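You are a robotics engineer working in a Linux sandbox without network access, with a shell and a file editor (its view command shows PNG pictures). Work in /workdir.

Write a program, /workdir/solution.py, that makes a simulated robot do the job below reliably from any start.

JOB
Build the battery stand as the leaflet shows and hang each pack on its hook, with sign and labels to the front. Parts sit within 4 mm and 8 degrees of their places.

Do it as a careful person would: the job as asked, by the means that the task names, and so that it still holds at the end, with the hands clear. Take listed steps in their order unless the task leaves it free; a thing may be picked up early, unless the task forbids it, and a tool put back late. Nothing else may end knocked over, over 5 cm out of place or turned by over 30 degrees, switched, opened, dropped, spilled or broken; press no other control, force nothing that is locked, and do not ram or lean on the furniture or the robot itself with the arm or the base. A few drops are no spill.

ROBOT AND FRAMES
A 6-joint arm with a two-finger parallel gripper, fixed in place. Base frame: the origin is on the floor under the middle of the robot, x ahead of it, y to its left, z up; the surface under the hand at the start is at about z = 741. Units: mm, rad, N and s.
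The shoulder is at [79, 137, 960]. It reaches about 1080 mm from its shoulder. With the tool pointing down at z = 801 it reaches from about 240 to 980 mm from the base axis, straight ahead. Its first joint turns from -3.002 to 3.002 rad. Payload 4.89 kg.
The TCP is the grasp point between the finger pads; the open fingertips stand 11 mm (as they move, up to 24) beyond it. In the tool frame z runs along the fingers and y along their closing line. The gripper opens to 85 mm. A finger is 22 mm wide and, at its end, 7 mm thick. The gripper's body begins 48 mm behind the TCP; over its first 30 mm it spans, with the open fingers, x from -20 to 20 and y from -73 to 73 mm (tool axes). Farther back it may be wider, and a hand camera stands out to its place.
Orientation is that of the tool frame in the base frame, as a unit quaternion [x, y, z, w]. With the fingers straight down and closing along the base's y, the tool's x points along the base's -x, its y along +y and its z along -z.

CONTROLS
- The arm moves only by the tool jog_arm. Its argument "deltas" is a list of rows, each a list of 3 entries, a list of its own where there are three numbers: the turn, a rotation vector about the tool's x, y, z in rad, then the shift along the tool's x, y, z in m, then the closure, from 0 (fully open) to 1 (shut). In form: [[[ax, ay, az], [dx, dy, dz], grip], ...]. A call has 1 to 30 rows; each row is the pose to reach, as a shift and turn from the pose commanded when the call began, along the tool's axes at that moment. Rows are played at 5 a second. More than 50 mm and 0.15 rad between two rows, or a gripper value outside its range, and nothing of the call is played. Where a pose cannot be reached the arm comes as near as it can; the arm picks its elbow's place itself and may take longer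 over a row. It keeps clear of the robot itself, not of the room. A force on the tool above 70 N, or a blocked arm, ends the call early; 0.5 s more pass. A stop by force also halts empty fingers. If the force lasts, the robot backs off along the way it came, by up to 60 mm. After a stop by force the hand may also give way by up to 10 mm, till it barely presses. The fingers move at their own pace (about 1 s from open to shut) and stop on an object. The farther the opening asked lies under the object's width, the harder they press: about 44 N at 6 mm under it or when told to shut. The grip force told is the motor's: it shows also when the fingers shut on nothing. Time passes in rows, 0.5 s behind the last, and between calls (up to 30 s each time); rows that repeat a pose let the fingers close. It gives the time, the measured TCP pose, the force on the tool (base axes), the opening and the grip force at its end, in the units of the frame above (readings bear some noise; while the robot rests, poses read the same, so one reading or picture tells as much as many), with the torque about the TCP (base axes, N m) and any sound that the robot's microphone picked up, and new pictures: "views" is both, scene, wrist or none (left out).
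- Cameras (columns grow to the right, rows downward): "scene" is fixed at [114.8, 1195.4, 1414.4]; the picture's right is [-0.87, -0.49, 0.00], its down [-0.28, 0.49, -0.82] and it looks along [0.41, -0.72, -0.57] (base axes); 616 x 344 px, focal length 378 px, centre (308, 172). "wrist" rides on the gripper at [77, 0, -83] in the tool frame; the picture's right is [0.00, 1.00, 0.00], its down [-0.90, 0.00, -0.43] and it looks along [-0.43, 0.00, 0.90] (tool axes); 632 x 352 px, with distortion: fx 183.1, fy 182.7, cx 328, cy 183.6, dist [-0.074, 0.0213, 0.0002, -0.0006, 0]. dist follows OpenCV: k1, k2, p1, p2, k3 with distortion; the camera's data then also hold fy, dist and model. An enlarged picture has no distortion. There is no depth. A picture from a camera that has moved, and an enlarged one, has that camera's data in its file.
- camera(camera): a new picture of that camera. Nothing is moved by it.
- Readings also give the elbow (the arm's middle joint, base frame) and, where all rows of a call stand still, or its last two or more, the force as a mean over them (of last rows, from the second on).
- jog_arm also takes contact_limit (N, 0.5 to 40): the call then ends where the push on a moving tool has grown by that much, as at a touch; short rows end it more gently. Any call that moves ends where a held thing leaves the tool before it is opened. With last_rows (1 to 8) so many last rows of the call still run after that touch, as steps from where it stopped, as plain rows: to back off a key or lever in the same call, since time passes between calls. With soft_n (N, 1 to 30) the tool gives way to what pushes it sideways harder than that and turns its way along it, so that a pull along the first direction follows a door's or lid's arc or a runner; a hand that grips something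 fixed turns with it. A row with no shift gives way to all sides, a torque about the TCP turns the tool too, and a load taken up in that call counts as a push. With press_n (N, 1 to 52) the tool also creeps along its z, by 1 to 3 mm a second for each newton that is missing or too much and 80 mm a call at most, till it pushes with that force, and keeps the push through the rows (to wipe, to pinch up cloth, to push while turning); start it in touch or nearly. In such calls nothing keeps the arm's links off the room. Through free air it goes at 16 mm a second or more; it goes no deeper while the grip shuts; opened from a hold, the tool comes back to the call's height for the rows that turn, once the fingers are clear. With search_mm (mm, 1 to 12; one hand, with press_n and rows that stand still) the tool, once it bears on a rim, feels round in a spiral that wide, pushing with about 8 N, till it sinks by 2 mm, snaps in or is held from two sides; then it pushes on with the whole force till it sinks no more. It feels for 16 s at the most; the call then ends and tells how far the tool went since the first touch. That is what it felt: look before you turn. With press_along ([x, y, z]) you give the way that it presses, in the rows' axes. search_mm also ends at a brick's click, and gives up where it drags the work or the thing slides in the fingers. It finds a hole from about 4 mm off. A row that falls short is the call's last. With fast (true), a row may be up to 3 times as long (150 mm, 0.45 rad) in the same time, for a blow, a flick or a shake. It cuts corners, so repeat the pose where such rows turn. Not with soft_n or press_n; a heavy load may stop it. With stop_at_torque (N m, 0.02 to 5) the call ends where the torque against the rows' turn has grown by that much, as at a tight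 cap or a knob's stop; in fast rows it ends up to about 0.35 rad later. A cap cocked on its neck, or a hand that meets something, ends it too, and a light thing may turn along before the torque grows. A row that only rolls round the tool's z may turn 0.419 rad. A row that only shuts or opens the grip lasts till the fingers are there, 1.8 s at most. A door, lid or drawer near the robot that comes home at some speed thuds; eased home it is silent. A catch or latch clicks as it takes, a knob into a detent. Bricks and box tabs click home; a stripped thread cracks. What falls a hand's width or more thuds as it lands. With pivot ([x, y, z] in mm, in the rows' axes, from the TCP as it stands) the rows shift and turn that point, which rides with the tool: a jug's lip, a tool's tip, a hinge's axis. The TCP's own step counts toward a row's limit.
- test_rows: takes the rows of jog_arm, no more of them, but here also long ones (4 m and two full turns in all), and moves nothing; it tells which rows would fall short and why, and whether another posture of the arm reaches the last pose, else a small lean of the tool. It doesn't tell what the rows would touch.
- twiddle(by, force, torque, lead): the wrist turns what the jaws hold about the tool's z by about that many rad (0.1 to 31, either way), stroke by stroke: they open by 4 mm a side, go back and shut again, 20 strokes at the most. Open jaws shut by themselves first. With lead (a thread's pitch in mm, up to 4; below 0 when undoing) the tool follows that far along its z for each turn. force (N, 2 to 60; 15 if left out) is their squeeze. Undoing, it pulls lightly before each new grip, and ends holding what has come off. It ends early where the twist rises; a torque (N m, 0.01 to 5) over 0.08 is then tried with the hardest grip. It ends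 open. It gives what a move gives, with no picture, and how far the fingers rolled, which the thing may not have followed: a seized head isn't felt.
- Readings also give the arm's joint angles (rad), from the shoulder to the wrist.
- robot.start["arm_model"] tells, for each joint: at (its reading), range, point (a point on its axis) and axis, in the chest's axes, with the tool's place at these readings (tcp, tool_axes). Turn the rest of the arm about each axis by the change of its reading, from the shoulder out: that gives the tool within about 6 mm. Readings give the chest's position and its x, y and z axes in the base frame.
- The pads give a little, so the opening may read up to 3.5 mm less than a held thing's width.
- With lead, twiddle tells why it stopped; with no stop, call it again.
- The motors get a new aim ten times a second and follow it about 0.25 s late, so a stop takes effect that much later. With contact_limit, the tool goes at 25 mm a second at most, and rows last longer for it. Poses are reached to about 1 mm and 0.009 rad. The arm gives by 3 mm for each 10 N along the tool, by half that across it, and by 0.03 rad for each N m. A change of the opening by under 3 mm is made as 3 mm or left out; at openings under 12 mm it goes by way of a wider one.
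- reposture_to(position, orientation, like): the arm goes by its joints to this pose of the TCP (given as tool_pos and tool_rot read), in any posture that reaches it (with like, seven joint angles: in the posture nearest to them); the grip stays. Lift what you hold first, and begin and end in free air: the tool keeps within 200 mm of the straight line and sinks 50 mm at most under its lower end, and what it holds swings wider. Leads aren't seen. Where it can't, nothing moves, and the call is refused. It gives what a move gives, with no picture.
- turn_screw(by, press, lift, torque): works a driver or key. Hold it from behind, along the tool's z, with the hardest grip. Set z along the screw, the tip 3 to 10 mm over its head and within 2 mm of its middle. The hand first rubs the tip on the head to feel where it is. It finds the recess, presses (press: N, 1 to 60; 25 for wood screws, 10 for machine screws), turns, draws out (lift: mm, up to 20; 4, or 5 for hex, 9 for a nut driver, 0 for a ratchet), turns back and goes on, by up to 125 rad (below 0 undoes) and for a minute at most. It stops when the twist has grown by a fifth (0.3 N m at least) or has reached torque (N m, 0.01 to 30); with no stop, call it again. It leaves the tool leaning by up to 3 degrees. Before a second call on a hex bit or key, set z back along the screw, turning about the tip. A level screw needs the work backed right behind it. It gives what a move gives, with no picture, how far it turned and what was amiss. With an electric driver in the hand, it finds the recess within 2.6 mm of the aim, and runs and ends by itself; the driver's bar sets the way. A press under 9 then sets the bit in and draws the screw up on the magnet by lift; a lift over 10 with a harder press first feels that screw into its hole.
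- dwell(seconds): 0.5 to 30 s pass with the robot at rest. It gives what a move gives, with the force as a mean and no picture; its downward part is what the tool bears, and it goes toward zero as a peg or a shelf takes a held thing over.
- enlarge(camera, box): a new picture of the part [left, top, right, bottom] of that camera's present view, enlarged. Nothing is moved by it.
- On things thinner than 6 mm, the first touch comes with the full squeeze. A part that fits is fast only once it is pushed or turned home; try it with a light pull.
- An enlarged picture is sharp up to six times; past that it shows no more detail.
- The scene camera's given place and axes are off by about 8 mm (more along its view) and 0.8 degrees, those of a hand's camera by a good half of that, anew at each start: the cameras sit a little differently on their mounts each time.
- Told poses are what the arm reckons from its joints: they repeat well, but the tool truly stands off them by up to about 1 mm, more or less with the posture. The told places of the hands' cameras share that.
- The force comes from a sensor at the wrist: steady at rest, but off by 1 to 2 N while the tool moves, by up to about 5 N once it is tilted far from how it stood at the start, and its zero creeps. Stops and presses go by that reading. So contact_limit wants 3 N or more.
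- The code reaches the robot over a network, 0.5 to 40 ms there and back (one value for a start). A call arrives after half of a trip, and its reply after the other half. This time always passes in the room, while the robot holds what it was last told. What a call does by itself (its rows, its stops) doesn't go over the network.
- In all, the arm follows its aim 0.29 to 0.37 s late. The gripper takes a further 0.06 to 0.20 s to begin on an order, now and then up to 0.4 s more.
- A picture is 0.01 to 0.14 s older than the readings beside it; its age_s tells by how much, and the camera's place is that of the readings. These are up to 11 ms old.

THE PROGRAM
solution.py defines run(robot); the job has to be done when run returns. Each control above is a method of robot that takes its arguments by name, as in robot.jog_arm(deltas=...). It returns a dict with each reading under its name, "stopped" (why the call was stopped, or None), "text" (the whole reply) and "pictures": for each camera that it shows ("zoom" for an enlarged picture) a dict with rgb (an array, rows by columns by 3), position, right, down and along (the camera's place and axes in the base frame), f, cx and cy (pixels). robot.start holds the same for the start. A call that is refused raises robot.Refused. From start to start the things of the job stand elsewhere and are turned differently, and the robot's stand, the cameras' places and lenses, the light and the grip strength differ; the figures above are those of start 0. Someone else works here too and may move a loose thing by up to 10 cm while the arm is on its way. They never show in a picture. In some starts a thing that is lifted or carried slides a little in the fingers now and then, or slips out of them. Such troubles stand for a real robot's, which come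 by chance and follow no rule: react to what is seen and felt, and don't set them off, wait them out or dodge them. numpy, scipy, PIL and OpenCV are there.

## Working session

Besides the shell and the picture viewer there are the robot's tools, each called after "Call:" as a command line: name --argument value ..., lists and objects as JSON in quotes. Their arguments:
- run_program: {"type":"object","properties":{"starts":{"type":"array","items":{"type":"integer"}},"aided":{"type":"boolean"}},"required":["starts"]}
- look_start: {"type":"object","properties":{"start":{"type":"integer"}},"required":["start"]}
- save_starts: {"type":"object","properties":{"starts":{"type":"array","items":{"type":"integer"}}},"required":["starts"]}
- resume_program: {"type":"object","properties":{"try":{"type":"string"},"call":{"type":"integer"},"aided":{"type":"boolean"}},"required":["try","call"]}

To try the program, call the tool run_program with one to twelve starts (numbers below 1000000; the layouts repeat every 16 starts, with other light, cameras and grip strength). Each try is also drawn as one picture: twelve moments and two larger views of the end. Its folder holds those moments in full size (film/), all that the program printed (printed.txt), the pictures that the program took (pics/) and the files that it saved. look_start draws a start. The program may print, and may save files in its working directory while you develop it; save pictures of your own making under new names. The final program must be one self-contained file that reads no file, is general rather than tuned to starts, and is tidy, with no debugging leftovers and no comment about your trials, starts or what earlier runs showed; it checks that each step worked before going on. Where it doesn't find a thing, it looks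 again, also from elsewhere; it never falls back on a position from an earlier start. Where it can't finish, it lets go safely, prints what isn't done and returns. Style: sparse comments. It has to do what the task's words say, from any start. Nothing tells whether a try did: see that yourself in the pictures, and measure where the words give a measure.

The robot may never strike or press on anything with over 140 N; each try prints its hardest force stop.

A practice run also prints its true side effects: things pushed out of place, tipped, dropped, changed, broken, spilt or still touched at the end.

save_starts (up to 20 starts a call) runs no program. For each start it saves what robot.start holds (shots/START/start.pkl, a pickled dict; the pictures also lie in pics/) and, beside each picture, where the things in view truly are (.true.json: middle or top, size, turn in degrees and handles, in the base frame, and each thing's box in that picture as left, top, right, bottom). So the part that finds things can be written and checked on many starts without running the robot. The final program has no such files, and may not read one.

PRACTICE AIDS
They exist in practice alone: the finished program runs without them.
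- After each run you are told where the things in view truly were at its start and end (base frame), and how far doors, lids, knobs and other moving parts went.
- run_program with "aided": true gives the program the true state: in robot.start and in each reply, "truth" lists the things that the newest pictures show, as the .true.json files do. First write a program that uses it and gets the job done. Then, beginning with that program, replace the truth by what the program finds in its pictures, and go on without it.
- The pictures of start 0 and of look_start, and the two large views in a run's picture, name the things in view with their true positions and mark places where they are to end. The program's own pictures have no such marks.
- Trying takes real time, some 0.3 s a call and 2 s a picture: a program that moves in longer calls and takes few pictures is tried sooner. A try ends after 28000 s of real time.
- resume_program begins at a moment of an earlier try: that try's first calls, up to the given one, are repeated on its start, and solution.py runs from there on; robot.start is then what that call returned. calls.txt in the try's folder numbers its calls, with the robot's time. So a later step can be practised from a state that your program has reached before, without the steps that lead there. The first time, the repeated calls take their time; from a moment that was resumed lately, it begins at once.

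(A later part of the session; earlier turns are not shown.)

```bash
cd /workdir && cat src/*.py > solution.py && cp solution.py keep/solution_final057.py && python -m pyflakes solution.py 2>/dev/null; python -c "import solution; print('ok')"; grep -nE 'open\(|pickle|truth|Image' solution.py; awk 'length>120' solution.py; grep -n '#' solution.py | grep -v -- '-----'; wc -l solution.py; cat src/d_vision.py src/e_finder.py
```

```text
ok
318:# Where the parts come on their boards.
326:# Bounds on the wall and its shelf, from the middle of the table, which is midway between the boards.
463:        # A pale part melts into overexposed ground, so an edge that is missing there counts for little.
584:            # Differences between near samples, which a sheen or a soft shadow hardly changes.
733:    # How far the upper arm may lean back without meeting the robot's mast, by the first joint's angle.
1002:        # A lost part may stand upright anywhere.
1361:# The part's pose (for a twin, maybe turned round), the tool's pose in it, and the opening to come with.
1574:    # An upturned plate that is left leaning like this lies down flat.
1934 solution.py


# ---------------------------------------------------------------- seeing

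TINTS = {"red": (4, -4, 0, -1.2), "orange": (4, -4, 0, -1.2), "yellow": (0, 6, -6, -2.7),
         "green": (-6, 6, 0, -0.9), "blue": (-5, 0, 5, -1), "black": (-3, -3, 0, 28.3),
         "white": (-9, 0, 12, -12.7), "steel": (-12, 0, 12, 3.8), "wood": (12, -18, 0, 32)}


def tint(rgb, paint):
    """A number that is positive on this paint, and lower by one or more on what lies around it."""
    return np.log(rgb + 12) @ np.float32(TINTS[paint][:3]) + TINTS[paint][3]


def camera_pose(picture):
    return pose(picture["position"], np.array([picture[k] for k in ("right", "down", "along")]).T)


class Shot:
    """An undistorted picture, shrunk to a focal length of `most` pixels at the most.

    Shots from one camera share its `mount`; `cover` is the robot's own bulk at the time."""

    def __init__(self, picture, mount, cover, most=np.inf):
        k = min(1.0, most / picture["f"])
        rgb = cv2.resize(picture["rgb"].astype(np.float32), None, fx=k, fy=k, interpolation=cv2.INTER_AREA)
        self.rgb = cv2.GaussianBlur(rgb, (0, 0), 0.7)
        self.told, self.mount, self.cover = camera_pose(picture), mount, cover
        self.f, self.centre = picture["f"] * k, np.array([picture["cx"], picture["cy"]]) * k - 0.5

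    @property
    def T(self):
        return self.told @ self.mount.T

    def project(self, points):
        q = apply(inv(self.T), points)
        return q[..., :2] / np.maximum(q[..., 2:], 1) * self.f + self.centre

    def inside(self, pixels, border=3):
        return ((pixels > border) & (pixels < np.array(self.rgb.shape[1::-1]) - 1 - border)).all(axis=-1)

    def sample(self, pixels, image=None):
        flat = pixels.reshape(len(pixels), -1, 2).astype(np.float32)
        out = cv2.remap(self.rgb if image is None else image, flat, None, cv2.INTER_LINEAR,
                        borderMode=cv2.BORDER_REPLICATE)
        return out.reshape(pixels.shape[:-1] + out.shape[2:])


class Mount:
    """How a camera sits off its told pose."""

    def __init__(self):
        self.T, self.scale = np.eye(4), 1.0


class Edges:
    """A part's edges as a shot should show them, and the contrast found across each."""
    STEP = 0.5

    def __init__(self, part, shot, solids):
        shape, self.part, self.shot = part.shape, part, shot
        eye = shot.T[:3, 3]
        view = unit(apply(inv(part.T), eye) / part.scale - shape.points)
        a, b = (view * shape.a).sum(1), (view * shape.b).sum(1)
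        drawn = norm(shape.b) == 0
        crease = (a > 0) & (b > 0)
        out = unit(np.where((crease | drawn)[:, None], shape.a + shape.b,
                            np.abs(b)[:, None] * shape.a + np.abs(a)[:, None] * shape.b))
        local = shape.points + shape.radii[:, None] * out
        keep = drawn | (a * b < 0) | (np.minimum(a, b) > 0.12) & (shape.radii < 1.2)
        keep &= shot.inside(shot.project(part.world(local)))
        keep[keep] = drawn[keep] | ~solids.hide(part.world((local + 0.5 * (shape.air + view))[keep]), eye)
        self.index = np.flatnonzero(keep)
        self.count = len(self.index)
        self.local, self.crease, self.paints = local[keep], crease[keep], shape.paints[keep]
        self.pixels = shot.project(part.world(self.local))
        self.along = unit(shot.project(part.world(self.local + shape.tangents[keep])) - self.pixels)
        self.normal = self.along[:, ::-1] * (1, -1)
        outward = shot.project(part.world(self.local + out[keep])) - self.pixels
        self.normal *= np.sign((self.normal * outward).sum(1))[:, None]

    def slopes(self, thing):
        """Pixels across each edge for a unit of shift, turn or growth of a part or mount."""
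        shot, part = self.shot, self.part
        q = apply(inv(shot.T), part.world(self.local))
        pull = np.c_[self.normal, -(self.normal * q[:, :2]).sum(1) / q[:, 2]] * shot.f / q[:, 2:]
        if thing is shot.mount:
            return -np.c_[pull, np.cross(q, pull), np.zeros(self.count)]
        if thing is not part:
            return np.zeros((self.count, 7))
        pull = pull @ shot.T[:3, :3].T @ part.T[:3, :3]
        return np.c_[pull, np.cross(self.local * part.scale, pull), (self.local * pull).sum(1)]

    def measure(self, reach):
        self.offsets = np.arange(-reach, reach + 0.1, self.STEP)
        wide = np.arange(-reach - 2.5, reach + 2.6, self.STEP)
        line = self.pixels[:, None] + wide[:, None] * self.normal[:, None]
        rgb = sum(self.shot.sample(line + k * self.along[:, None]) for k in (-1.6, 0, 1.6)) / 3
        slope = norm(rgb[:, 7:-3] - rgb[:, 3:-7])
        contrast = slope / np.sqrt(rgb[:, 5:-5].mean(2) + 30)
        strength = contrast ** 2 / (contrast ** 2 + 0.8) * (0.7 + 0.3 * np.tanh(contrast / 4))
        # A pale part melts into overexposed ground, so an edge that is missing there counts for little.
        glare = np.clip((rgb.mean(2) - 225) / 20, 0, 1) * np.isin(self.paints, ("white", "steel"))[:, None]
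        middle = len(wide) // 2
        self.weight = np.where(self.crease, 0.5, 1.0) * (1 - 0.7 * glare[:, middle - 4:middle + 5].min(1))
        for paint in set(self.paints):
            rows = (self.paints == paint) & ~self.crease
            value = tint(rgb[rows], paint)
            strength[rows] *= 0.62 + 0.38 * np.tanh(value[:, :-10] - value[:, 10:] + 2 * glare[rows, 10:])
        left, right = np.roll(slope, 1, 1), np.roll(slope, -1, 1)
        peak = (slope > left) & (slope >= right) & self.shot.inside(line[:, 5:-5], 1)
        peak &= slope > 0.3 * ndimage.maximum_filter1d(slope, 15, axis=1)
        peak[:, [0, -1]] = False
        self.strength = strength * peak
        self.places = self.offsets + peak * self.STEP * (right - left) / (4 * slope - 2 * (left + right) + 1e-6)

    def spread(self, width):
        """Edge strength by offset, each peak widened to `width` pixels."""
        size = int(2 * width / self.STEP)
        bowl = -0.5 * (np.arange(-size, size + 1) * self.STEP / width) ** 2
        return np.exp(ndimage.grey_dilation(np.log(self.strength + 1e-3), structure=bowl[None]))

    def nearest(self, moved, width):
        merit = self.strength * np.exp(-0.5 * ((self.places - moved[:, None]) / width) ** 2)
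        pick = np.arange(self.count), merit.argmax(1)
        return self.places[pick], merit[pick]


def nudge(thing, step):
    thing.T = thing.T @ pose(step[:3]) @ turn(step[3:6])
    thing.scale += step[6]


def leeway(x=0, y=0, z=0, pitch=0, roll=0, yaw=0, scale=0, frame=np.eye(4)):
    """How far a thing may be off, in a frame given in its own; the angles are in degrees here."""
    R, ways = frame[:3, :3], np.eye(7)
    ways[:3, :3] = ways[3:6, 3:6] = R
    ways[:3, 3:6] = np.cross(frame[:3, 3], R.T).T
    return ways * [x, y, z, pitch * DEG, roll * DEG, yaw * DEG, scale]


def slack(shape):
    """How far a part may be off where it was last seen."""
    angles = np.minimum(1.5 / shape.levers / DEG, 2.5) * (Z if shape.level else 1)
    return leeway(1.5, 1.5, 0.2 if shape.level else 0.8, *angles, frame=pose(shape.centre))


def best_guess(groups, slopes, total):
    """The move, in units of leeway, that lays the most edges onto contrast."""
    swings = np.concatenate([norm(J) for J in slopes])
    picks = -total[None]
    for size in (1.3, 0.4, 0.15, 0.06):
        width = float(np.clip(np.median(swings) * size * 0.2, 1.0, 8))
        tries = np.vstack([picks, picks[RNG.integers(len(picks), size=1200)]
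                           + size * RNG.standard_normal((1200, len(total)))])
        merit = 0
        for group, J in zip(groups, slopes):
            rows = np.arange(0, group.count, 1 + len(swings) // 900)
            table = (group.spread(width) * group.weight[:, None])[rows]
            columns = np.rint((J[rows] @ tries.T - group.offsets[0]) / group.STEP).astype(int)
            merit += np.take_along_axis(table, columns.clip(0, table.shape[1] - 1), 1).mean(0) * group.count
        merit = merit / len(swings) - 0.004 * ((tries + total) ** 2).sum(1)
        picks = tries[np.argsort(-merit)[:20]]
    return picks[0]


def fit(sightings, free, others=Solids(), search=True, trust=0.5):
    """Moves the free things, within their leeways, so that (part, shot) pairs match the pictures.

    Returns the share of the edges that lie on contrast afterwards."""
    total = np.zeros(7 * len(free))
    score = 0.0
    for width in (None, 2.0, 1.2, 1.0)[0 if search else 1:]:
        groups = [Edges(part, shot, part.solids + others + shot.cover) for part, shot in sightings]
        groups = [g for g in groups if g.count]
        if sum(g.count for g in groups) < 12:
            return 0.0
        slopes = [np.hstack([g.slopes(thing) @ room for thing, room in free.items()]) for g in groups]
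        for group, J in zip(groups, slopes):
            group.measure(int(3 * width + 1 if width else np.clip(3 * np.percentile(norm(J), 80), 6, 90)))
        step = np.zeros_like(total) if width else best_guess(groups, slopes, total)
        for _ in range(4 if width else 0):
            found = [g.nearest(J @ step, width) for g, J in zip(groups, slopes)]
            places, merit = (np.concatenate(v) for v in zip(*found))
            J, weight = np.vstack(slopes), np.concatenate([g.weight for g in groups])
            score = merit @ weight / weight.sum()
            weighted = J.T * merit * weight * trust
            step = np.linalg.solve(weighted @ J + np.eye(len(total)), weighted @ places - total)
        total += step
        for (thing, room), share in zip(free.items(), step.reshape(-1, 7)):
            nudge(thing, room @ share)
    return score


def painted_share(part, shots, others):
    """The share of the part's faces that show its paint."""
    spots, normals = part.shape.faces
    points, votes = part.world(spots + 0.1 * normals), [False]
    for shot in shots:
        eye, pixels = shot.T[:3, 3], shot.project(points)
        seen = shot.inside(pixels) & ~(part.solids + others + shot.cover).hide(points, eye)
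        seen &= (unit(eye - points) @ part.T[:3, :3] * normals).sum(1) > 0.3
        votes += list(tint(shot.sample(pixels), part.shape.paints[0])[seen] > 0)
    return np.mean(votes)


def colours(part, patch, shot, others):
    """The colours that a shot shows on a patch of a part's front or back; None if it doesn't show."""
    grid = np.array(list(itertools.product(np.linspace(-1, 1, 25), [0], np.linspace(-1, 1, 9))))
    outward, eye = part.T[:3, 1] * np.sign(patch.frame[1, 3]), shot.T[:3, 3]
    points = part.world(apply(patch.frame, grid * patch.half))
    pixels = shot.project(points)
    seen = shot.inside(pixels) & ~(others + shot.cover).hide(points, eye) & (unit(eye - points) @ outward > 0.2)
    return shot.sample(pixels[seen]) if seen.mean() > 0.5 else None


def markings(part, shots, others):
    """How well the part's print, holes and plain patches agree with the shots, from -1 to 1."""
    votes = []
    for (patch, busy), shot in itertools.product(part.shape.marks, shots):
        rgb = colours(part, patch, shot, others)
        if rgb is not None:
            # Differences between near samples, which a sheen or a soft shadow hardly changes.
            unrest = (rgb[27:] - rgb[:-27]).std(axis=0).mean() / (rgb.mean(axis=0).max() + 12)
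            votes.append(np.tanh(np.log(unrest / 0.055 + 1e-6)) * (1 if busy else -1))
    return (np.mean(votes) + min(votes)) / 2 if votes else 0.0


class Traces:
    """A shot's edges, sorted by the way that they face; those of known things count for little."""
    WAYS = 16

    def __init__(self, shot, paint, known, centre):
        self.shot = shot
        self.per_mm = shot.f / max(apply(inv(shot.T), centre)[2], 150)
        slopes = np.stack([cv2.Sobel(shot.rgb, -1, 1 - k, k) for k in (0, 1)], axis=-1)
        steepest = np.take_along_axis(slopes, norm(slopes).argmax(2)[..., None, None], 2)[:, :, 0]
        self.rows, self.columns = at = np.nonzero(cv2.Canny(*cv2.split((8 * steepest).astype(np.int16)), 90, 90))
        contrast = norm(norm(slopes[at])) / 4 / np.sqrt(shot.rgb[at].mean(1) + 30)
        self.strength = contrast ** 2 / (contrast ** 2 + 1.5) * self.novelty(known + shot.cover)[at]
        value = cv2.GaussianBlur(tint(shot.rgb, paint), (0, 0), 1.0)
        rise = np.c_[cv2.Sobel(value, -1, 1, 0)[at], cv2.Sobel(value, -1, 0, 1)[at]] / 2
        self.polarity = np.tanh((rise * unit(steepest[at])).sum(1))
        self.ways = self.way(steepest[at])

    def way(self, normals):
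        return np.rint(np.arctan2(normals[..., 1], normals[..., 0]) * self.WAYS / (2 * np.pi)).astype(int) % self.WAYS

    def novelty(self, known):
        mask = np.ones(self.shot.rgb.shape[:2], np.float32)
        for frame, half in zip(known.frames, known.halves):
            corners = apply(frame, CUBE * half)
            if apply(inv(self.shot.T), corners)[:, 2].min() < 5 or half.max() > 500:
                continue
            pixels = self.shot.project(corners).astype(np.int32)
            outline = cv2.convexHull(pixels)
            cv2.polylines(mask, [outline, pixels[[1, 3, 7, 5]]], True, 0.35, int(3 + 2 * self.per_mm))
            if half[:2].min() < 45:
                cv2.fillConvexPoly(mask, outline, 0.35)
        return mask

    def image(self, values):
        image = np.zeros(self.shot.rgb.shape[:2], np.float32)
        image[self.rows, self.columns] = values
        return image

    def interest(self, points):
        """How much there is near each point that the known things don't explain."""
        pixels = self.shot.project(points)
        near = cv2.GaussianBlur(self.image(self.strength ** 4), (0, 0), 4 * self.per_mm) * 10 * self.per_mm
        seen = np.tanh(2 * ndimage.map_coordinates(near, pixels.T[::-1], order=0))
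        return 0.01 + np.where(self.shot.inside(pixels), seen, 0.02)

    def widen(self, mm):
        size = max(mm * self.per_mm, 1.0)
        disc = cv2.getStructuringElement(cv2.MORPH_ELLIPSE, (2 * round(size) + 1,) * 2)
        maps = []
        for way in range(self.WAYS):
            facing = np.cos((self.ways - way) * 2 * np.pi / self.WAYS)
            values = self.strength * facing ** 6 * (0.62 - 0.38 * np.sign(facing) * self.polarity)
            maps.append(cv2.GaussianBlur(cv2.dilate(self.image(values), disc), (0, 0), 0.6 * size))
        self.maps = np.pad(np.array(maps) - 0.5 * np.mean(maps, axis=0), ((0, 0), (1, 1), (1, 1)))

    def rate(self, poses, shape, rows):
        """For each pose of the shape, how well these rows of its edge points lie on traces."""
        poses = (inv(self.shot.T) @ poses).astype(np.float32)
        q, a, b = (v[rows].astype(np.float32) @ poses[:, :3, :3].transpose(0, 2, 1)
                   for v in (shape.points, shape.a, shape.b))
        q += poses[:, None, :3, 3]
        sees_a, sees_b = (-np.einsum("ijk,ijk->ij", q, v)[..., None] for v in (a, b))
        normals = unit(np.sign(sees_a) * (sees_a * b[..., :2] - sees_b * a[..., :2]))
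        radii = shape.radii[rows, None].astype(np.float32)
        weight = ((sees_a * sees_b < 0) + 0.3 * ((sees_a > 0) & (sees_b > 0) & (radii < 1.2)))[..., 0]
        pixels = (q[..., :2] + radii * normals) / np.maximum(q[..., 2:], 1) * self.shot.f + self.shot.centre
        pixels = np.clip(pixels + 1.5, 0, np.array(self.maps.shape[:0:-1]) - 1).astype(int)
        values = self.maps[self.way(normals), pixels[..., 1], pixels[..., 0]]
        return (values * weight).sum(1) / (weight.sum(1) + 1)


def poses_of(places, turns, scales=1.0):
    poses = np.tile(np.eye(4), (len(places), 1, 1))
    poses[:, :3, :3], poses[:, :3, 3] = turns.as_matrix() * np.reshape(scales, (-1, 1, 1)), places
    return poses


def search(part, shots, known, centre, radius, doubt=0.0):
    """The likeliest poses of a part that lies within radius of a centre on the table, best first.

    doubt: how far the table's height, and the part's length, may be off."""
    shape = part.shape
    traces = [Traces(shot, shape.paints[0], known, centre) for shot in shots]
    axes, quarters = Z if shape.level else np.ones(3), Rotation.create_group("C2" if shape.level else "O")

    def rate(poses, count):
        low = (poses[:, 2, :3] @ shape.corners.T).min(axis=1) + poses[:, 2, 3] - centre[2]
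        poses[:, 2, 3] += np.clip(low, -1.5 - doubt, 1.5 + doubt if shape.level else 200) - low
        rows = RNG.permutation(len(shape.points))[:count]
        merit = np.concatenate([np.mean([t.rate(chunk, shape, rows) for t in traces], axis=0)
                                for chunk in np.array_split(poses, 1 + len(poses) // 500)])
        return merit - np.clip((low - 15 - doubt) / 500, 0, 0.05)

    def vary(poses, size):
        n = len(poses)
        steps = size * RNG.standard_t(2, (n, 7)) * (RNG.random((n, 7)) < 0.5)
        turns = Rotation.from_rotvec(steps[:, 3:6] / shape.levers * axes + (RNG.random((n, 1)) < 0.15)
                                     * quarters[RNG.integers(len(quarters), size=n)].as_rotvec())
        limits = [(part.scale + s * doubt / 250) / norm(poses[:, :3, 0]) for s in SIDES]
        scales = np.clip(1 + steps[:, 6] / 250, *limits)
        pivots = np.where(RNG.random((n, 1)) < 0.5, shape.centre, RNG.choice(shape.points, n))
        return poses @ poses_of(steps[:, :3] + pivots - turns.apply(pivots) * scales[:, None], turns, scales)

    count = 24000
    heights = np.r_[RNG.exponential(25, 270000), RNG.uniform(0, 30 if shape.level else 220, 30000)]
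    seeds = centre + np.c_[RNG.uniform(-radius, radius, (len(heights), 2)), heights]
    odds = np.prod([t.interest(seeds) for t in traces], axis=0) ** (4 / len(traces))
    tilts = RNG.standard_normal((count, 3)) * RNG.choice((0.03, 0.15, 0.4), (count, 1)) * axes
    turns = (Rotation.from_rotvec(tilts) * Rotation.from_rotvec(np.outer(RNG.uniform(0, 2 * np.pi, count), Z))
             * quarters[RNG.integers(len(quarters), size=count)])
    anchors = turns.apply(RNG.choice(shape.points, count)) * part.scale
    poses = poses_of(RNG.choice(seeds, count, p=odds / odds.sum()) - anchors, turns, part.scale)
    coarsest = np.clip(shape.levers.max() / 12, 3.5, 9)
    for size, keep in zip(np.geomspace(coarsest, 1.2, 4), (160, 70, 30, 14)):
        for t in traces:
            t.widen(size)
        poses = poses[np.argsort(-rate(poses, 60 if len(poses) > 1000 else 400))]
        poses = poses[distinct(poses[:3000], shape, 2 * size, keep)]
        for _ in range(5):
            brood = vary(np.repeat(poses, 30, axis=0), 0.6 * size)
            brood[::30] = poses
            poses = brood[30 * np.arange(len(poses)) + rate(brood, 60 + 3000 // keep).reshape(-1, 30).argmax(1)]
    merit = rate(poses, 1000)
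    order = np.argsort(-merit)
    order = order[distinct(poses[order], shape, 3, 6)]
    return [(m, Part(part.name, shape, pose(T[:3, 3], unit(T[:3, :3])), norm(T[:3, 0])))
            for m, T in zip(merit[order], poses[order])]


def distinct(poses, shape, apart, most):
    """The indices of the first poses that differ from each other by this many mm."""
    marks = np.c_[shape.corners, np.ones(len(shape.corners))][:8:3] @ poses.transpose(0, 2, 1)
    left, chosen = np.arange(len(poses)), []
    while len(left) and len(chosen) < most:
        chosen.append(left[0])
        left = left[norm(marks[left] - marks[left[0]]).max(axis=1) > apart]
    return chosen
```

Call:
run_program --starts '[4000,4001,4002,4003,4004,4005,4006,4007,4008,4009,4010,4011]'

```text
start 4000: the program ran to its end; ended at 888 s after 614 calls; force stops 0; side effects: none; picture: runs/057_start4000/film.png
truly, at the start (base frame, mm): stand foot middle [438.0, 508.0, 764.0], turned 0.0 degrees; forked post middle [547.0, 773.0, 831.0], turned -91.0 degrees; forked post middle [545.0, 679.0, 831.0], turned -91.0 degrees; cross bar middle [431.0, 728.0, 761.0], turned -91.0 degrees; header sign middle [489.0, 727.0, 780.0], turned -91.0 degrees; display hook middle [485.0, 250.0, 774.0], turned -86.0 degrees; battery pack middle [581.0, 183.0, 792.0], turned -86.0 degrees; display hook middle [491.0, 177.0, 774.0], turned -86.0 degrees; battery pack middle [587.0, 110.0, 792.0], turned -86.0 degrees; display hook middle [496.0, 103.0, 774.0], turned -86.0 degrees; battery pack middle [576.0, 257.0, 792.0], turned -86.0 degrees
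truly, at the end (base frame, mm): stand foot middle [438.0, 508.0, 764.0], turned 0.0 degrees; forked post middle [344.0, 536.0, 835.0], turned 180.0 degrees; forked post middle [533.0, 535.0, 835.0], turned 180.0 degrees; cross bar middle [438.0, 535.0, 894.0], turned 180.0 degrees; header sign middle [437.0, 534.0, 934.0], turned 0.0 degrees; display hook middle [382.0, 511.0, 895.0], turned 0.0 degrees; battery pack middle [382.0, 506.0, 853.0], turned 0.0 degrees; display hook middle [437.0, 510.0, 895.0], turned 0.0 degrees; battery pack middle [438.0, 507.0, 853.0], turned -1.0 degrees; display hook middle [492.0, 510.0, 894.0], turned 0.0 degrees; battery pack middle [492.0, 506.0, 853.0], turned -1.0 degrees
Trying again: the post slipped out of the fingers.
The stand is built and the packs hang on their hooks.

start 4001: the program ran to its end; ended at 1166 s after 785 calls; force stops 0; side effects: none; picture: runs/057_start4001/film.png
truly, at the start (base frame, mm): stand foot middle [496.0, 434.0, 760.0], turned -50.0 degrees; forked post middle [671.0, 748.0, 828.0], turned -101.0 degrees; forked post middle [652.0, 653.0, 828.0], turned -101.0 degrees; cross bar middle [545.0, 723.0, 756.0], turned -101.0 degrees; header sign middle [604.0, 712.0, 776.0], turned -101.0 degrees; display hook middle [540.0, 246.0, 770.0], turned -94.0 degrees; battery pack middle [629.0, 165.0, 788.0], turned -94.0 degrees; display hook middle [535.0, 171.0, 770.0], turned -94.0 degrees; battery pack middle [624.0, 89.0, 788.0], turned -94.0 degrees; display hook middle [530.0, 95.0, 770.0], turned -94.0 degrees; battery pack middle [633.0, 241.0, 788.0], turned -94.0 degrees; hook and battery board middle [575.0, 168.0, 756.0], turned -94.0 degrees
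truly, at the end (base frame, mm): stand foot middle [496.0, 434.0, 760.0], turned -50.0 degrees; forked post middle [580.0, 378.0, 832.0], turned -50.0 degrees; forked post middle [455.0, 528.0, 832.0], turned -50.0 degrees; cross bar middle [517.0, 453.0, 894.0], turned -50.0 degrees; header sign middle [517.0, 452.0, 935.0], turned -50.0 degrees; display hook middle [461.0, 480.0, 894.0], turned -50.0 degrees; battery pack middle [457.0, 477.0, 851.0], turned -50.0 degrees; display hook middle [497.0, 437.0, 894.0], turned -50.0 degrees; battery pack middle [493.0, 434.0, 851.0], turned -51.0 degrees; display hook middle [532.0, 394.0, 894.0], turned -50.0 degrees; battery pack middle [528.0, 390.0, 851.0], turned -51.0 degrees; hook and battery board middle [575.0, 168.0, 756.0], turned -94.0 degrees
Trying again: the cross bar slipped out of the fingers.
Trying again: the hook slipped out of the fingers.
The stand is built and the packs hang on their hooks.

start 4002: the program ran to its end; ended at 937 s after 598 calls; force stops 0; side effects: none; picture: runs/057_start4002/film.png
truly, at the start (base frame, mm): stand foot middle [546.0, 248.0, 756.0], turned 132.0 degrees; forked post middle [690.0, 582.0, 826.0], turned -98.0 degrees; forked post middle [677.0, 484.0, 826.0], turned -98.0 degrees; cross bar middle [588.0, 397.0, 745.0], turned 175.0 degrees; header sign middle [625.0, 541.0, 773.0], turned -98.0 degrees; display hook middle [534.0, 35.0, 767.0], turned -88.0 degrees; battery pack middle [630.0, -39.0, 785.0], turned -88.0 degrees; display hook middle [536.0, -42.0, 767.0], turned -88.0 degrees; battery pack middle [632.0, -116.0, 785.0], turned -88.0 degrees; display hook middle [538.0, -118.0, 767.0], turned -88.0 degrees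; battery pack middle [628.0, 38.0, 785.0], turned -88.0 degrees; hook and battery board middle [576.0, -41.0, 752.0], turned -88.0 degrees
truly, at the end (base frame, mm): stand foot middle [546.0, 248.0, 756.0], turned 132.0 degrees; forked post middle [591.0, 156.0, 830.0], turned 132.0 degrees; forked post middle [459.0, 303.0, 830.0], turned -48.0 degrees; cross bar middle [526.0, 230.0, 892.0], turned 132.0 degrees; header sign middle [527.0, 231.0, 933.0], turned 132.0 degrees; display hook middle [584.0, 205.0, 892.0], turned 132.0 degrees; battery pack middle [587.0, 208.0, 848.0], turned 132.0 degrees; display hook middle [545.0, 248.0, 892.0], turned 132.0 degrees; battery pack middle [548.0, 251.0, 848.0], turned 132.0 degrees; display hook middle [507.0, 290.0, 892.0], turned 132.0 degrees; battery pack middle [510.0, 293.0, 848.0], turned 132.0 degrees
The stand is built and the packs hang on their hooks.

start 4003: the program ran to its end; ended at 1093 s after 716 calls; force stops 0; side effects: none; picture: runs/057_start4003/film.png
truly, at the start (base frame, mm): stand foot middle [565.0, 221.0, 754.0], turned 129.0 degrees; forked post middle [432.0, 561.0, 822.0], turned -47.0 degrees; forked post middle [498.0, 490.0, 822.0], turned -47.0 degrees; cross bar middle [379.0, 446.0, 751.0], turned -47.0 degrees; header sign middle [423.0, 486.0, 771.0], turned -47.0 degrees; display hook middle [731.0, 104.0, 765.0], turned -47.0 degrees; battery pack middle [850.0, 112.0, 782.0], turned -47.0 degrees; display hook middle [782.0, 49.0, 765.0], turned -47.0 degrees; battery pack middle [901.0, 57.0, 782.0], turned -47.0 degrees; display hook middle [833.0, -6.0, 765.0], turned -47.0 degrees; battery pack middle [799.0, 167.0, 782.0],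 turned -47.0 degrees; hook and battery board middle [811.0, 76.0, 751.0], turned -47.0 degrees
truly, at the end (base frame, mm): stand foot middle [565.0, 221.0, 754.0], turned 129.0 degrees; forked post middle [604.0, 128.0, 826.0], turned -51.0 degrees; forked post middle [482.0, 278.0, 826.0], turned -51.0 degrees; cross bar middle [544.0, 204.0, 887.0], turned -51.0 degrees; header sign middle [546.0, 203.0, 928.0], turned 129.0 degrees; display hook middle [600.0, 176.0, 887.0], turned 129.0 degrees; battery pack middle [603.0, 178.0, 844.0], turned 129.0 degrees; display hook middle [564.0, 220.0, 887.0], turned 129.0 degrees; battery pack middle [567.0, 222.0, 844.0], turned 129.0 degrees; display hook middle [529.0, 263.0, 887.0], turned 129.0 degrees; battery pack middle [532.0, 265.0, 844.0], turned 129.0 degrees
Trying again: the hook slipped out of the fingers.
Trying again: the hook slipped out of the fingers.
The stand is built and the packs hang on their hooks.

start 4004: the program ran to its end; ended at 782 s after 559 calls; force stops 0; side effects: none; picture: runs/057_start4004/film.png
truly, at the start (base frame, mm): stand foot middle [412.0, 454.0, 766.0], turned -58.0 degrees; forked post middle [262.0, 787.0, 836.0], turned -47.0 degrees; forked post middle [330.0, 714.0, 836.0], turned -47.0 degrees; cross bar middle [207.0, 668.0, 762.0], turned -47.0 degrees; header sign middle [252.0, 710.0, 783.0], turned -47.0 degrees; display hook middle [594.0, 304.0, 776.0], turned -44.0 degrees; battery pack middle [716.0, 319.0, 795.0], turned -44.0 degrees; display hook middle [650.0, 250.0, 776.0], turned -44.0 degrees; battery pack middle [772.0, 265.0, 795.0], turned -44.0 degrees; display hook middle [705.0, 196.0, 776.0], turned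 -44.0 degrees; battery pack middle [660.0, 373.0, 795.0], turned -44.0 degrees; hook and battery board middle [678.0, 280.0, 762.0], turned -44.0 degrees
truly, at the end (base frame, mm): stand foot middle [412.0, 454.0, 766.0], turned -58.0 degrees; forked post middle [490.0, 385.0, 840.0], turned -58.0 degrees; forked post middle [384.0, 553.0, 840.0], turned -58.0 degrees; cross bar middle [437.0, 468.0, 903.0], turned -58.0 degrees; header sign middle [436.0, 468.0, 945.0], turned -58.0 degrees; display hook middle [384.0, 503.0, 903.0], turned -58.0 degrees; battery pack middle [380.0, 501.0, 859.0], turned -58.0 degrees; display hook middle [414.0, 455.0, 903.0], turned -58.0 degrees; battery pack middle [410.0, 453.0, 859.0], turned -58.0 degrees; display hook middle [446.0, 406.0, 903.0], turned -58.0 degrees; battery pack middle [442.0, 404.0, 859.0], turned -58.0 degrees; frame parts board middle [253.0, 710.0, 759.0], turned -47.0 degrees
The stand is built and the packs hang on their hooks.

start 4005: the program ran to its end; ended at 864 s after 575 calls; force stops 0; side effects: none; picture: runs/057_start4005/film.png
truly, at the start (base frame, mm): stand foot middle [529.0, 340.0, 756.0], turned 80.0 degrees; forked post middle [581.0, 674.0, 823.0], turned -87.0 degrees; forked post middle [587.0, 580.0, 823.0], turned -87.0 degrees; cross bar middle [469.0, 620.0, 753.0], turned -87.0 degrees; header sign middle [528.0, 624.0, 772.0], turned -87.0 degrees; display hook middle [500.0, 131.0, 766.0], turned -89.0 degrees; battery pack middle [593.0, 60.0, 783.0], turned -89.0 degrees; display hook middle [502.0, 58.0, 766.0], turned -89.0 degrees; battery pack middle [595.0, -14.0, 783.0], turned -89.0 degrees; display hook middle [504.0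, -16.0, 766.0], turned -89.0 degrees; battery pack middle [591.0, 133.0, 783.0], turned -89.0 degrees; frame parts board middle [528.0, 624.0, 749.0], turned -87.0 degrees; stand leaflet middle [742.0, 574.0, 865.0], turned -89.0 degrees
truly, at the end (base frame, mm): stand foot middle [529.0, 340.0, 756.0], turned 80.0 degrees; forked post middle [485.0, 252.0, 826.0], turned -100.0 degrees; forked post middle [517.0, 438.0, 826.0], turned -100.0 degrees; cross bar middle [501.0, 345.0, 886.0], turned -100.0 degrees; header sign middle [502.0, 344.0, 926.0], turned 80.0 degrees; display hook middle [517.0, 287.0, 887.0], turned 80.0 degrees; battery pack middle [521.0, 286.0, 845.0], turned 81.0 degrees; display hook middle [526.0, 341.0, 887.0], turned 80.0 degrees; battery pack middle [530.0, 340.0, 845.0], turned 81.0 degrees; display hook middle [535.0, 395.0, 887.0], turned 80.0 degrees; battery pack middle [539.0, 395.0, 845.0], turned 80.0 degrees; hook and battery board middle [541.0, 58.0, 752.0], turned -88.0 degrees
The stand is built and the packs hang on their hooks.

start 4006: the program ran to its end; ended at 877 s after 598 calls; force stops 0; side effects: none; picture: runs/057_start4006/film.png
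truly, at the start (base frame, mm): stand foot middle [663.0, 211.0, 766.0], turned 23.0 degrees; forked post middle [792.0, 540.0, 835.0], turned -86.0 degrees; forked post middle [798.0, 443.0, 835.0], turned -86.0 degrees; cross bar middle [677.0, 484.0, 763.0], turned -86.0 degrees; header sign middle [737.0, 488.0, 783.0], turned -86.0 degrees; display hook middle [669.0, 6.0, 776.0], turned -94.0 degrees; battery pack middle [757.0, -76.0, 794.0], turned -94.0 degrees; display hook middle [664.0, -70.0, 776.0], turned -94.0 degrees; battery pack middle [752.0, -152.0, 794.0], turned -94.0 degrees; display hook middle [658.0, -146.0, 776.0], turned -94.0 degrees; battery pack middle [762.0, 0.0, 794.0], turned -94.0 degrees; hook and battery board middle [704.0, -73.0, 762.0], turned -94.0 degrees
truly, at the end (base frame, mm): stand foot middle [663.0, 211.0, 766.0], turned 23.0 degrees; forked post middle [562.0, 200.0, 839.0], turned -157.0 degrees; forked post middle [742.0, 275.0, 839.0], turned -157.0 degrees; cross bar middle [653.0, 237.0, 900.0], turned -157.0 degrees; header sign middle [652.0, 236.0, 941.0], turned 23.0 degrees; display hook middle [610.0, 192.0, 901.0], turned 23.0 degrees; battery pack middle [612.0, 187.0, 857.0], turned 23.0 degrees; display hook middle [662.0, 213.0, 901.0], turned 23.0 degrees; battery pack middle [663.0, 209.0, 857.0], turned 23.0 degrees; display hook middle [714.0, 235.0, 901.0], turned 23.0 degrees; battery pack middle [715.0, 231.0, 857.0], turned 23.0 degrees
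The stand is built and the packs hang on their hooks.

start 4007: the program ran to its end; ended at 829 s after 552 calls; force stops 0; side effects: none; picture: runs/057_start4007/film.png
truly, at the start (base frame, mm): stand foot middle [603.0, 443.0, 754.0], turned 20.0 degrees; forked post middle [669.0, 737.0, 819.0], turned -87.0 degrees; forked post middle [674.0, 645.0, 819.0], turned -87.0 degrees; cross bar middle [559.0, 685.0, 750.0], turned -87.0 degrees; header sign middle [616.0, 688.0, 769.0], turned -87.0 degrees; display hook middle [586.0, 200.0, 764.0], turned -88.0 degrees; battery pack middle [678.0, 132.0, 781.0], turned -88.0 degrees; display hook middle [589.0, 128.0, 764.0], turned -88.0 degrees; battery pack middle [681.0, 59.0, 781.0], turned -88.0 degrees; display hook middle [592.0, 56.0, 764.0], turned -88.0 degrees; battery pack middle [675.0, 204.0, 781.0], turned -88.0 degrees; hook and battery board middle [627.0, 130.0, 750.0], turned -88.0 degrees; frame parts board middle [616.0, 688.0, 747.0], turned -87.0 degrees
truly, at the end (base frame, mm): stand foot middle [603.0, 443.0, 754.0], turned 20.0 degrees; forked post middle [506.0, 437.0, 823.0], turned -160.0 degrees; forked post middle [681.0, 499.0, 823.0], turned -160.0 degrees; cross bar middle [593.0, 467.0, 881.0], turned -160.0 degrees; header sign middle [595.0, 466.0, 921.0], turned 20.0 degrees; display hook middle [551.0, 425.0, 882.0], turned 20.0 degrees; battery pack middle [552.0, 421.0, 840.0], turned 20.0 degrees; display hook middle [601.0, 443.0, 882.0], turned 20.0 degrees; battery pack middle [603.0, 440.0, 840.0], turned 20.0 degrees; display hook middle [652.0, 462.0, 881.0], turned 20.0 degrees; battery pack middle [654.0, 458.0, 840.0],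 turned 19.0 degrees; hook and battery board middle [627.0, 130.0, 750.0], turned -88.0 degrees
The stand is built and the packs hang on their hooks.

start 4008: the program ran to its end; ended at 781 s after 551 calls; force stops 0; side effects: none; picture: runs/057_start4008/film.png
truly, at the start (base frame, mm): stand foot middle [216.0, 609.0, 766.0], turned 51.0 degrees; forked post middle [61.0, 920.0, 832.0], turned -48.0 degrees; forked post middle [122.0, 850.0, 832.0], turned -48.0 degrees; cross bar middle [7.0, 810.0, 763.0], turned -48.0 degrees; header sign middle [50.0, 848.0, 782.0], turned -48.0 degrees; display hook middle [333.0, 478.0, 776.0], turned -53.0 degrees; battery pack middle [448.0, 473.0, 793.0], turned -53.0 degrees; display hook middle [376.0, 420.0, 776.0], turned -53.0 degrees; battery pack middle [491.0, 415.0, 793.0], turned -53.0 degrees; battery pack middle [405.0, 531.0, 793.0], turned -53.0 degrees; frame parts board middle [50.0, 848.0, 760.0], turned -48.0 degrees; hook and battery board middle [407.0, 443.0, 762.0], turned -53.0 degrees
truly, at the end (base frame, mm): stand foot middle [216.0, 609.0, 766.0], turned 51.0 degrees; forked post middle [136.0, 554.0, 835.0], turned -129.0 degrees; forked post middle [252.0, 698.0, 835.0], turned -129.0 degrees; cross bar middle [194.0, 626.0, 894.0], turned -129.0 degrees; header sign middle [195.0, 625.0, 933.0], turned 51.0 degrees; display hook middle [180.0, 569.0, 895.0], turned 51.0 degrees; battery pack middle [184.0, 566.0, 853.0], turned 51.0 degrees; display hook middle [213.0, 610.0, 895.0], turned 51.0 degrees; battery pack middle [216.0, 607.0, 853.0], turned 51.0 degrees; display hook middle [248.0, 653.0, 895.0], turned 51.0 degrees; battery pack middle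 [251.0, 650.0, 853.0], turned 51.0 degrees; hook and battery board middle [407.0, 442.0, 762.0], turned -53.0 degrees
The stand is built and the packs hang on their hooks.

start 4009: the program ran to its end; ended at 1084 s after 724 calls; force stops 0; side effects: none; picture: runs/057_start4009/film.png
truly, at the start (base frame, mm): stand foot middle [470.0, -357.0, 770.0], turned -122.0 degrees; forked post middle [788.0, -197.0, 836.0], turned -134.0 degrees; forked post middle [723.0, -264.0, 836.0], turned -134.0 degrees; cross bar middle [673.0, -152.0, 767.0], turned -134.0 degrees; header sign middle [715.0, -192.0, 786.0], turned -134.0 degrees; display hook middle [341.0, -505.0, 780.0], turned -136.0 degrees; battery pack middle [351.0, -620.0, 797.0], turned -136.0 degrees; display hook middle [288.0, -556.0, 780.0], turned -136.0 degrees; battery pack middle [299.0, -671.0, 797.0], turned -136.0 degrees; display hook middle [236.0, -607.0, 780.0], turned -136.0 degrees; battery pack middle [403.0, -569.0, 797.0], turned -136.0 degrees; frame parts board middle [715.0, -192.0, 763.0], turned -134.0 degrees; stand leaflet middle [917.0, -307.0, 879.0], turned -135.0 degrees
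truly, at the end (base frame, mm): stand foot middle [470.0, -357.0, 770.0], turned -122.0 degrees; forked post middle [443.0, -450.0, 840.0], turned -122.0 degrees; forked post middle [542.0, -292.0, 840.0], turned -122.0 degrees; cross bar middle [492.0, -371.0, 899.0], turned -122.0 degrees; header sign middle [491.0, -369.0, 938.0], turned -122.0 degrees; display hook middle [499.0, -313.0, 899.0], turned -122.0 degrees; battery pack middle [496.0, -311.0, 857.0], turned -122.0 degrees; display hook middle [471.0, -358.0, 899.0], turned -122.0 degrees; battery pack middle [468.0, -356.0, 857.0], turned -122.0 degrees; display hook middle [442.0, -404.0, 899.0], turned -122.0 degrees; battery pack middle [439.0, -402.0, 857.0], turned -122.0 degrees; frame parts board middle [715.0, -192.0, 763.0], turned -134.0 degrees
Trying again: the blue pack slipped out of the fingers.
The stand is built and the packs hang on their hooks.

start 4010: the program ran to its end; ended at 842 s after 587 calls; force stops 0; side effects: none; picture: runs/057_start4010/film.png
truly, at the start (base frame, mm): stand foot middle [483.0, 360.0, 773.0], turned -41.0 degrees; forked post middle [542.0, 703.0, 840.0], turned -94.0 degrees; forked post middle [536.0, 608.0, 840.0], turned -94.0 degrees; cross bar middle [423.0, 663.0, 769.0], turned -94.0 degrees; header sign middle [482.0, 659.0, 789.0], turned -94.0 degrees; display hook middle [489.0, 167.0, 783.0], turned -92.0 degrees; battery pack middle [579.0, 90.0, 800.0], turned -92.0 degrees; display hook middle [487.0, 93.0, 783.0], turned -92.0 degrees; battery pack middle [577.0, 16.0, 800.0], turned -92.0 degrees; display hook middle [485.0, 18.0, 783.0], turned -92.0 degrees; battery pack middle [581.0, 164.0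, 800.0], turned -92.0 degrees; frame parts board middle [482.0, 659.0, 766.0], turned -94.0 degrees
truly, at the end (base frame, mm): stand foot middle [483.0, 360.0, 773.0], turned -41.0 degrees; forked post middle [574.0, 319.0, 844.0], turned 139.0 degrees; forked post middle [430.0, 444.0, 844.0], turned -41.0 degrees; cross bar middle [502.0, 381.0, 904.0], turned 139.0 degrees; header sign middle [501.0, 381.0, 944.0], turned -41.0 degrees; display hook middle [443.0, 399.0, 905.0], turned -41.0 degrees; battery pack middle [441.0, 394.0, 862.0], turned -41.0 degrees; display hook middle [485.0, 362.0, 905.0], turned -41.0 degrees; battery pack middle [483.0, 359.0, 862.0], turned -42.0 degrees; display hook middle [527.0, 326.0, 904.0], turned -41.0 degrees; battery pack middle [525.0, 323.0, 862.0], turned -41.0 degrees; hook and battery board middle [527.0, 91.0, 769.0], turned -92.0 degrees
The stand is built and the packs hang on their hooks.

start 4011: the program ran to its end; ended at 860 s after 599 calls; force stops 0; side effects: none; picture: runs/057_start4011/film.png
truly, at the start (base frame, mm): stand foot middle [582.0, 237.0, 760.0], turned 33.0 degrees; forked post middle [765.0, 566.0, 826.0], turned -96.0 degrees; forked post middle [755.0, 473.0, 826.0], turned -96.0 degrees; cross bar middle [631.0, 513.0, 757.0], turned 85.0 degrees; header sign middle [704.0, 525.0, 776.0], turned -96.0 degrees; display hook middle [619.0, 52.0, 770.0], turned -101.0 degrees; battery pack middle [693.0, -37.0, 787.0], turned -101.0 degrees; display hook middle [605.0, -19.0, 770.0], turned -101.0 degrees; battery pack middle [678.0, -108.0, 787.0], turned -101.0 degrees; display hook middle [591.0, -91.0, 770.0], turned -101.0 degrees; battery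 pack middle [707.0, 34.0, 787.0], turned -101.0 degrees; hook and battery board middle [642.0, -27.0, 757.0], turned -101.0 degrees
truly, at the end (base frame, mm): stand foot middle [582.0, 237.0, 760.0], turned 33.0 degrees; forked post middle [489.0, 209.0, 830.0], turned -147.0 degrees; forked post middle [645.0, 311.0, 830.0], turned -147.0 degrees; cross bar middle [567.0, 260.0, 888.0], turned 33.0 degrees; header sign middle [567.0, 259.0, 928.0], turned 33.0 degrees; display hook middle [535.0, 209.0, 889.0], turned 33.0 degrees; battery pack middle [538.0, 205.0, 848.0], turned 34.0 degrees; display hook middle [580.0, 239.0, 889.0], turned 33.0 degrees; battery pack middle [583.0, 234.0, 848.0], turned 34.0 degrees; display hook middle [626.0, 269.0, 889.0], turned 33.0 degrees; battery pack middle [628.0, 264.0, 848.0], turned 33.0 degrees; hook and battery board middle [641.0, -27.0, 757.0], turned -101.0 degrees
The stand is built and the packs hang on their hooks.
```

```bash
cd /workdir && cat dev/judge2.py; ls runs/057_start4000 runs/057_start4000/film; sed -n '/def report\|END/,+12p' dev/log.py | head -40
```

```text
import numpy as np, json, sys
np.set_printoptions(precision=1,suppress=True,linewidth=220)
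def scale(n):
    J=json.load(open(f'/workdir/shots/{n%16}/pics/000_scene.true.json')); J=J if isinstance(J,list) else next(v for v in J.values() if isinstance(v,list))
    return [t for t in J if t['name']=='stand foot'][0]['size'][0]/244
A=[]
for line in sys.stdin:
    v=np.array(line.split(),float); n=int(v[0]); a=np.radians(v[1]); P=v[2:].reshape(-1,3); k=scale(n)
    L=(P[1:]-P[0])@np.array([[np.cos(a),-np.sin(a),0],[np.sin(a),np.cos(a),0],[0,0,1]])+[0,0,25*k]
    G=[(100*np.sign(L[0,0]),30,99.5),(100*np.sign(L[1,0]),30,99.5),(0,30,162.5),(0,30,205)]
    for x in (-58,0,58): G+=[(x,3.5,163),(x,-2,118)]
    E=L-np.array(G)[:len(L)]*k; A.append(E)
    print(n,'%.3f'%k,'posts',E[0],E[1],'bar',E[2],'sign',E[3],'%.1f'%np.linalg.norm(E[3]),*(['hooks',E[4::2].mean(0),'packs',E[5::2].mean(0)] if len(E)>4 else []))
print(np.mean(A,0))
runs/057_start4000:
calls.txt
film
film.png
pics
printed.txt
solution.py

runs/057_start4000/film:
00_0s.png
01_48s.png
02_90s.png
03_115s.png
04_165s.png
05_208s.png
06_295s.png
07_369s.png
08_513s.png
09_633s.png
10_823s.png
11_888s.png
                e=min(((np.array(t['centre'])-f['centre'])@ME.foot.T[:3,:3]-k*np.array(g) for g in G[t['name']]),key=norm); print('END',t['name'],e,'%.1f'%norm(e),t['tilt'])
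    except Exception: pass
    pickle.dump((ME.log,ME.events),open('data.pkl','wb'))
    print('\n'*3000)
```

```bash
cd /workdir && sed -i "s/^    print(n,'%.3f'%k.*/    print(n,'%.3f'%k,'dist',np.linalg.norm(E,axis=1),'sign',E[3])/" dev/judge2.py && python dev/judge2.py <<'E'
4000 0 438 508 764 344 536 835 533 535 835 438 535 894 437 534 934 382 511 895 382 506 853 437 510 895 438 507 853 492 510 894 492 506 853
4001 -50 496 434 760 580 378 832 455 528 832 517 453 894 517 452 935 461 480 894 457 477 851 497 437 894 493 434 851 532 394 894 528 390 851
4002 132 546 248 756 591 156 830 459 303 830 526 230 892 527 231 933 584 205 892 587 208 848 545 248 892 548 251 848 507 290 892 510 293 848
4003 129 565 221 754 604 128 826 482 278 826 544 204 887 546 203 928 600 176 887 603 178 844 564 220 887 567 222 844 529 263 887 532 265 844
4004 -58 412 454 766 490 385 840 384 553 840 437 468 903 436 468 945 384 503 903 380 501 859 414 455 903 410 453 859 446 406 903 442 404 859
4005 80 529 340 756 485 252 826 517 438 826 501 345 886 502 344 926 517 287 887 521 286 845 526 341 887 530 340 845 535 395 887 539 395 845
4006 23 663 211 766 562 200 839 742 275 839 653 237 900 652 236 941 610 192 901 612 187 857 662 213 901 663 209 857 714 235 901 715 231 857
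4007 20 603 443 754 506 437 823 681 499 823 593 467 881 595 466 921 551 425 882 552 421 840 601 443 882 603 440 840 652 462 881 654 458 840
4008 51 216 609 766 136 554 835 252 698 835 194 626 894 195 625 933 180 569 895 184 566 853 213 610 895 216 607 853 248 653 895 251 650 853
4009 -122 470 -357 770 443 -450 840 542 -292 840 492 -371 899 491 -369 938 499 -313 899 496 -311 857 471 -358 899 468 -356 857 442 -404 899 439 -402 857
4010 -41 483 360 773 574 319 844 430 444 844 502 381 904 501 381 944 443 399 905 441 394 862 485 362 905 483 359 862 527 326 904 525 323 862
4011 33 582 237 760 489 209 830 645 311 830 567 260 888 567 259 928 535 209 889 538 205 848 580 239 889 583 234 848 626 269 889 628 264 848
E
python - <<'E'
from PIL import Image
import glob
fs=sorted(glob.glob('/workdir/runs/057_start*/film.png'))
M=Image.new('RGB',(4*480,3*270))
for k,f in enumerate(fs):
    im=Image.open(f).convert('RGB'); w,h=im.size
    M.paste(im.crop((w//2,621,w,978)).resize((480,270)),(k%4*480,k//4*270))
M.save('/workdir/tmp/a.png')
# last zoom pictures of the inspection: packs and sign
import numpy as np
rows=[]
M=Image.new('RGB',(8*230,6*135))
for k,f in enumerate(fs):
    z=sorted(glob.glob(f.replace('film.png','pics/*_zoom.png')),key=lambda f:int(f.split('/')[-1].split('_')[0]))[-4:]
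    for j,g in enumerate(z): M.paste(Image.open(g).convert('RGB').resize((228,130)),((k%2*4+j)*230,k//2*135))
M.save('/workdir/tmp/b.png')
E
```

```text
4000 0.943 dist [0.9 1.7 1.3 2.5 1.6 1.9 1.9 1.6 1.5 1.5] sign [-1.  -2.3  0.3]
4001 0.975 dist [1.3 1.1 1.4 1.7 1.5 1.5 1.9 2.  3.2 2.9] sign [-0.3 -1.6 -0.6]
4002 0.984 dist [1.6 1.9 2.7 4.  2.9 1.8 2.8 1.8 2.6 1.6] sign [ 0.1 -4.  -0. ]
4003 0.963 dist [0.9 0.4 2.  3.5 2.5 1.6 2.  0.7 1.9 1. ] sign [-2.  -2.8  0.6]
4004 0.996 dist [0.4 1.4 1.9 2.3 1.9 1.  1.3 0.5 1.1 1.1] sign [ 0.8 -2.1 -0.3]
4005 0.943 dist [0.3 0.6 0.4 1.3 1.2 1.4 1.  1.6 1.1 2.4] sign [-0.7 -1.   0.3]
4006 0.971 dist [0.7 1.4 1.7 1.9 1.  0.7 1.5 1.  1.6 0.9] sign [-0.4 -1.8  0.2]
4007 0.926 dist [0.6 1.8 2.2 3.5 2.7 2.2 3.2 1.4 2.6 1.6] sign [ 0.3 -3.4  0.3]
4008 0.930 dist [0.5 1.3 0.6 1.8 0.8 0.7 1.3 1.7 0.8 0.7] sign [-0.8 -1.5 -0.5]
4009 0.934 dist [1.7 1.5 2.  4.  2.5 1.5 1.9 0.4 2.2 0.7] sign [-1.  -3.9 -0.2]
4010 0.955 dist [0.2 0.4 0.7 1.3 0.5 1.4 0.6 1.3 0.8 1.7] sign [-0.2 -1.  -0.9]
4011 0.930 dist [1.  0.7 0.5 1.5 1.5 1.8 1.  2.1 0.8 1.7] sign [-0.6 -1.3  0.5]
[[-0.2 -0.5  0.2]
 [ 0.1 -0.7  0.2]
 [ 0.  -1.1  0.2]
 [-0.5 -2.2 -0. ]
 [-0.2 -1.2  0.3]
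 [-0.2 -0.5  0.6]
 [-0.4 -1.3  0.3]
 [-0.4 -0.1  0.6]
 [-0.2 -1.1  0.1]
 [-0.2 -0.1  0.6]]
```

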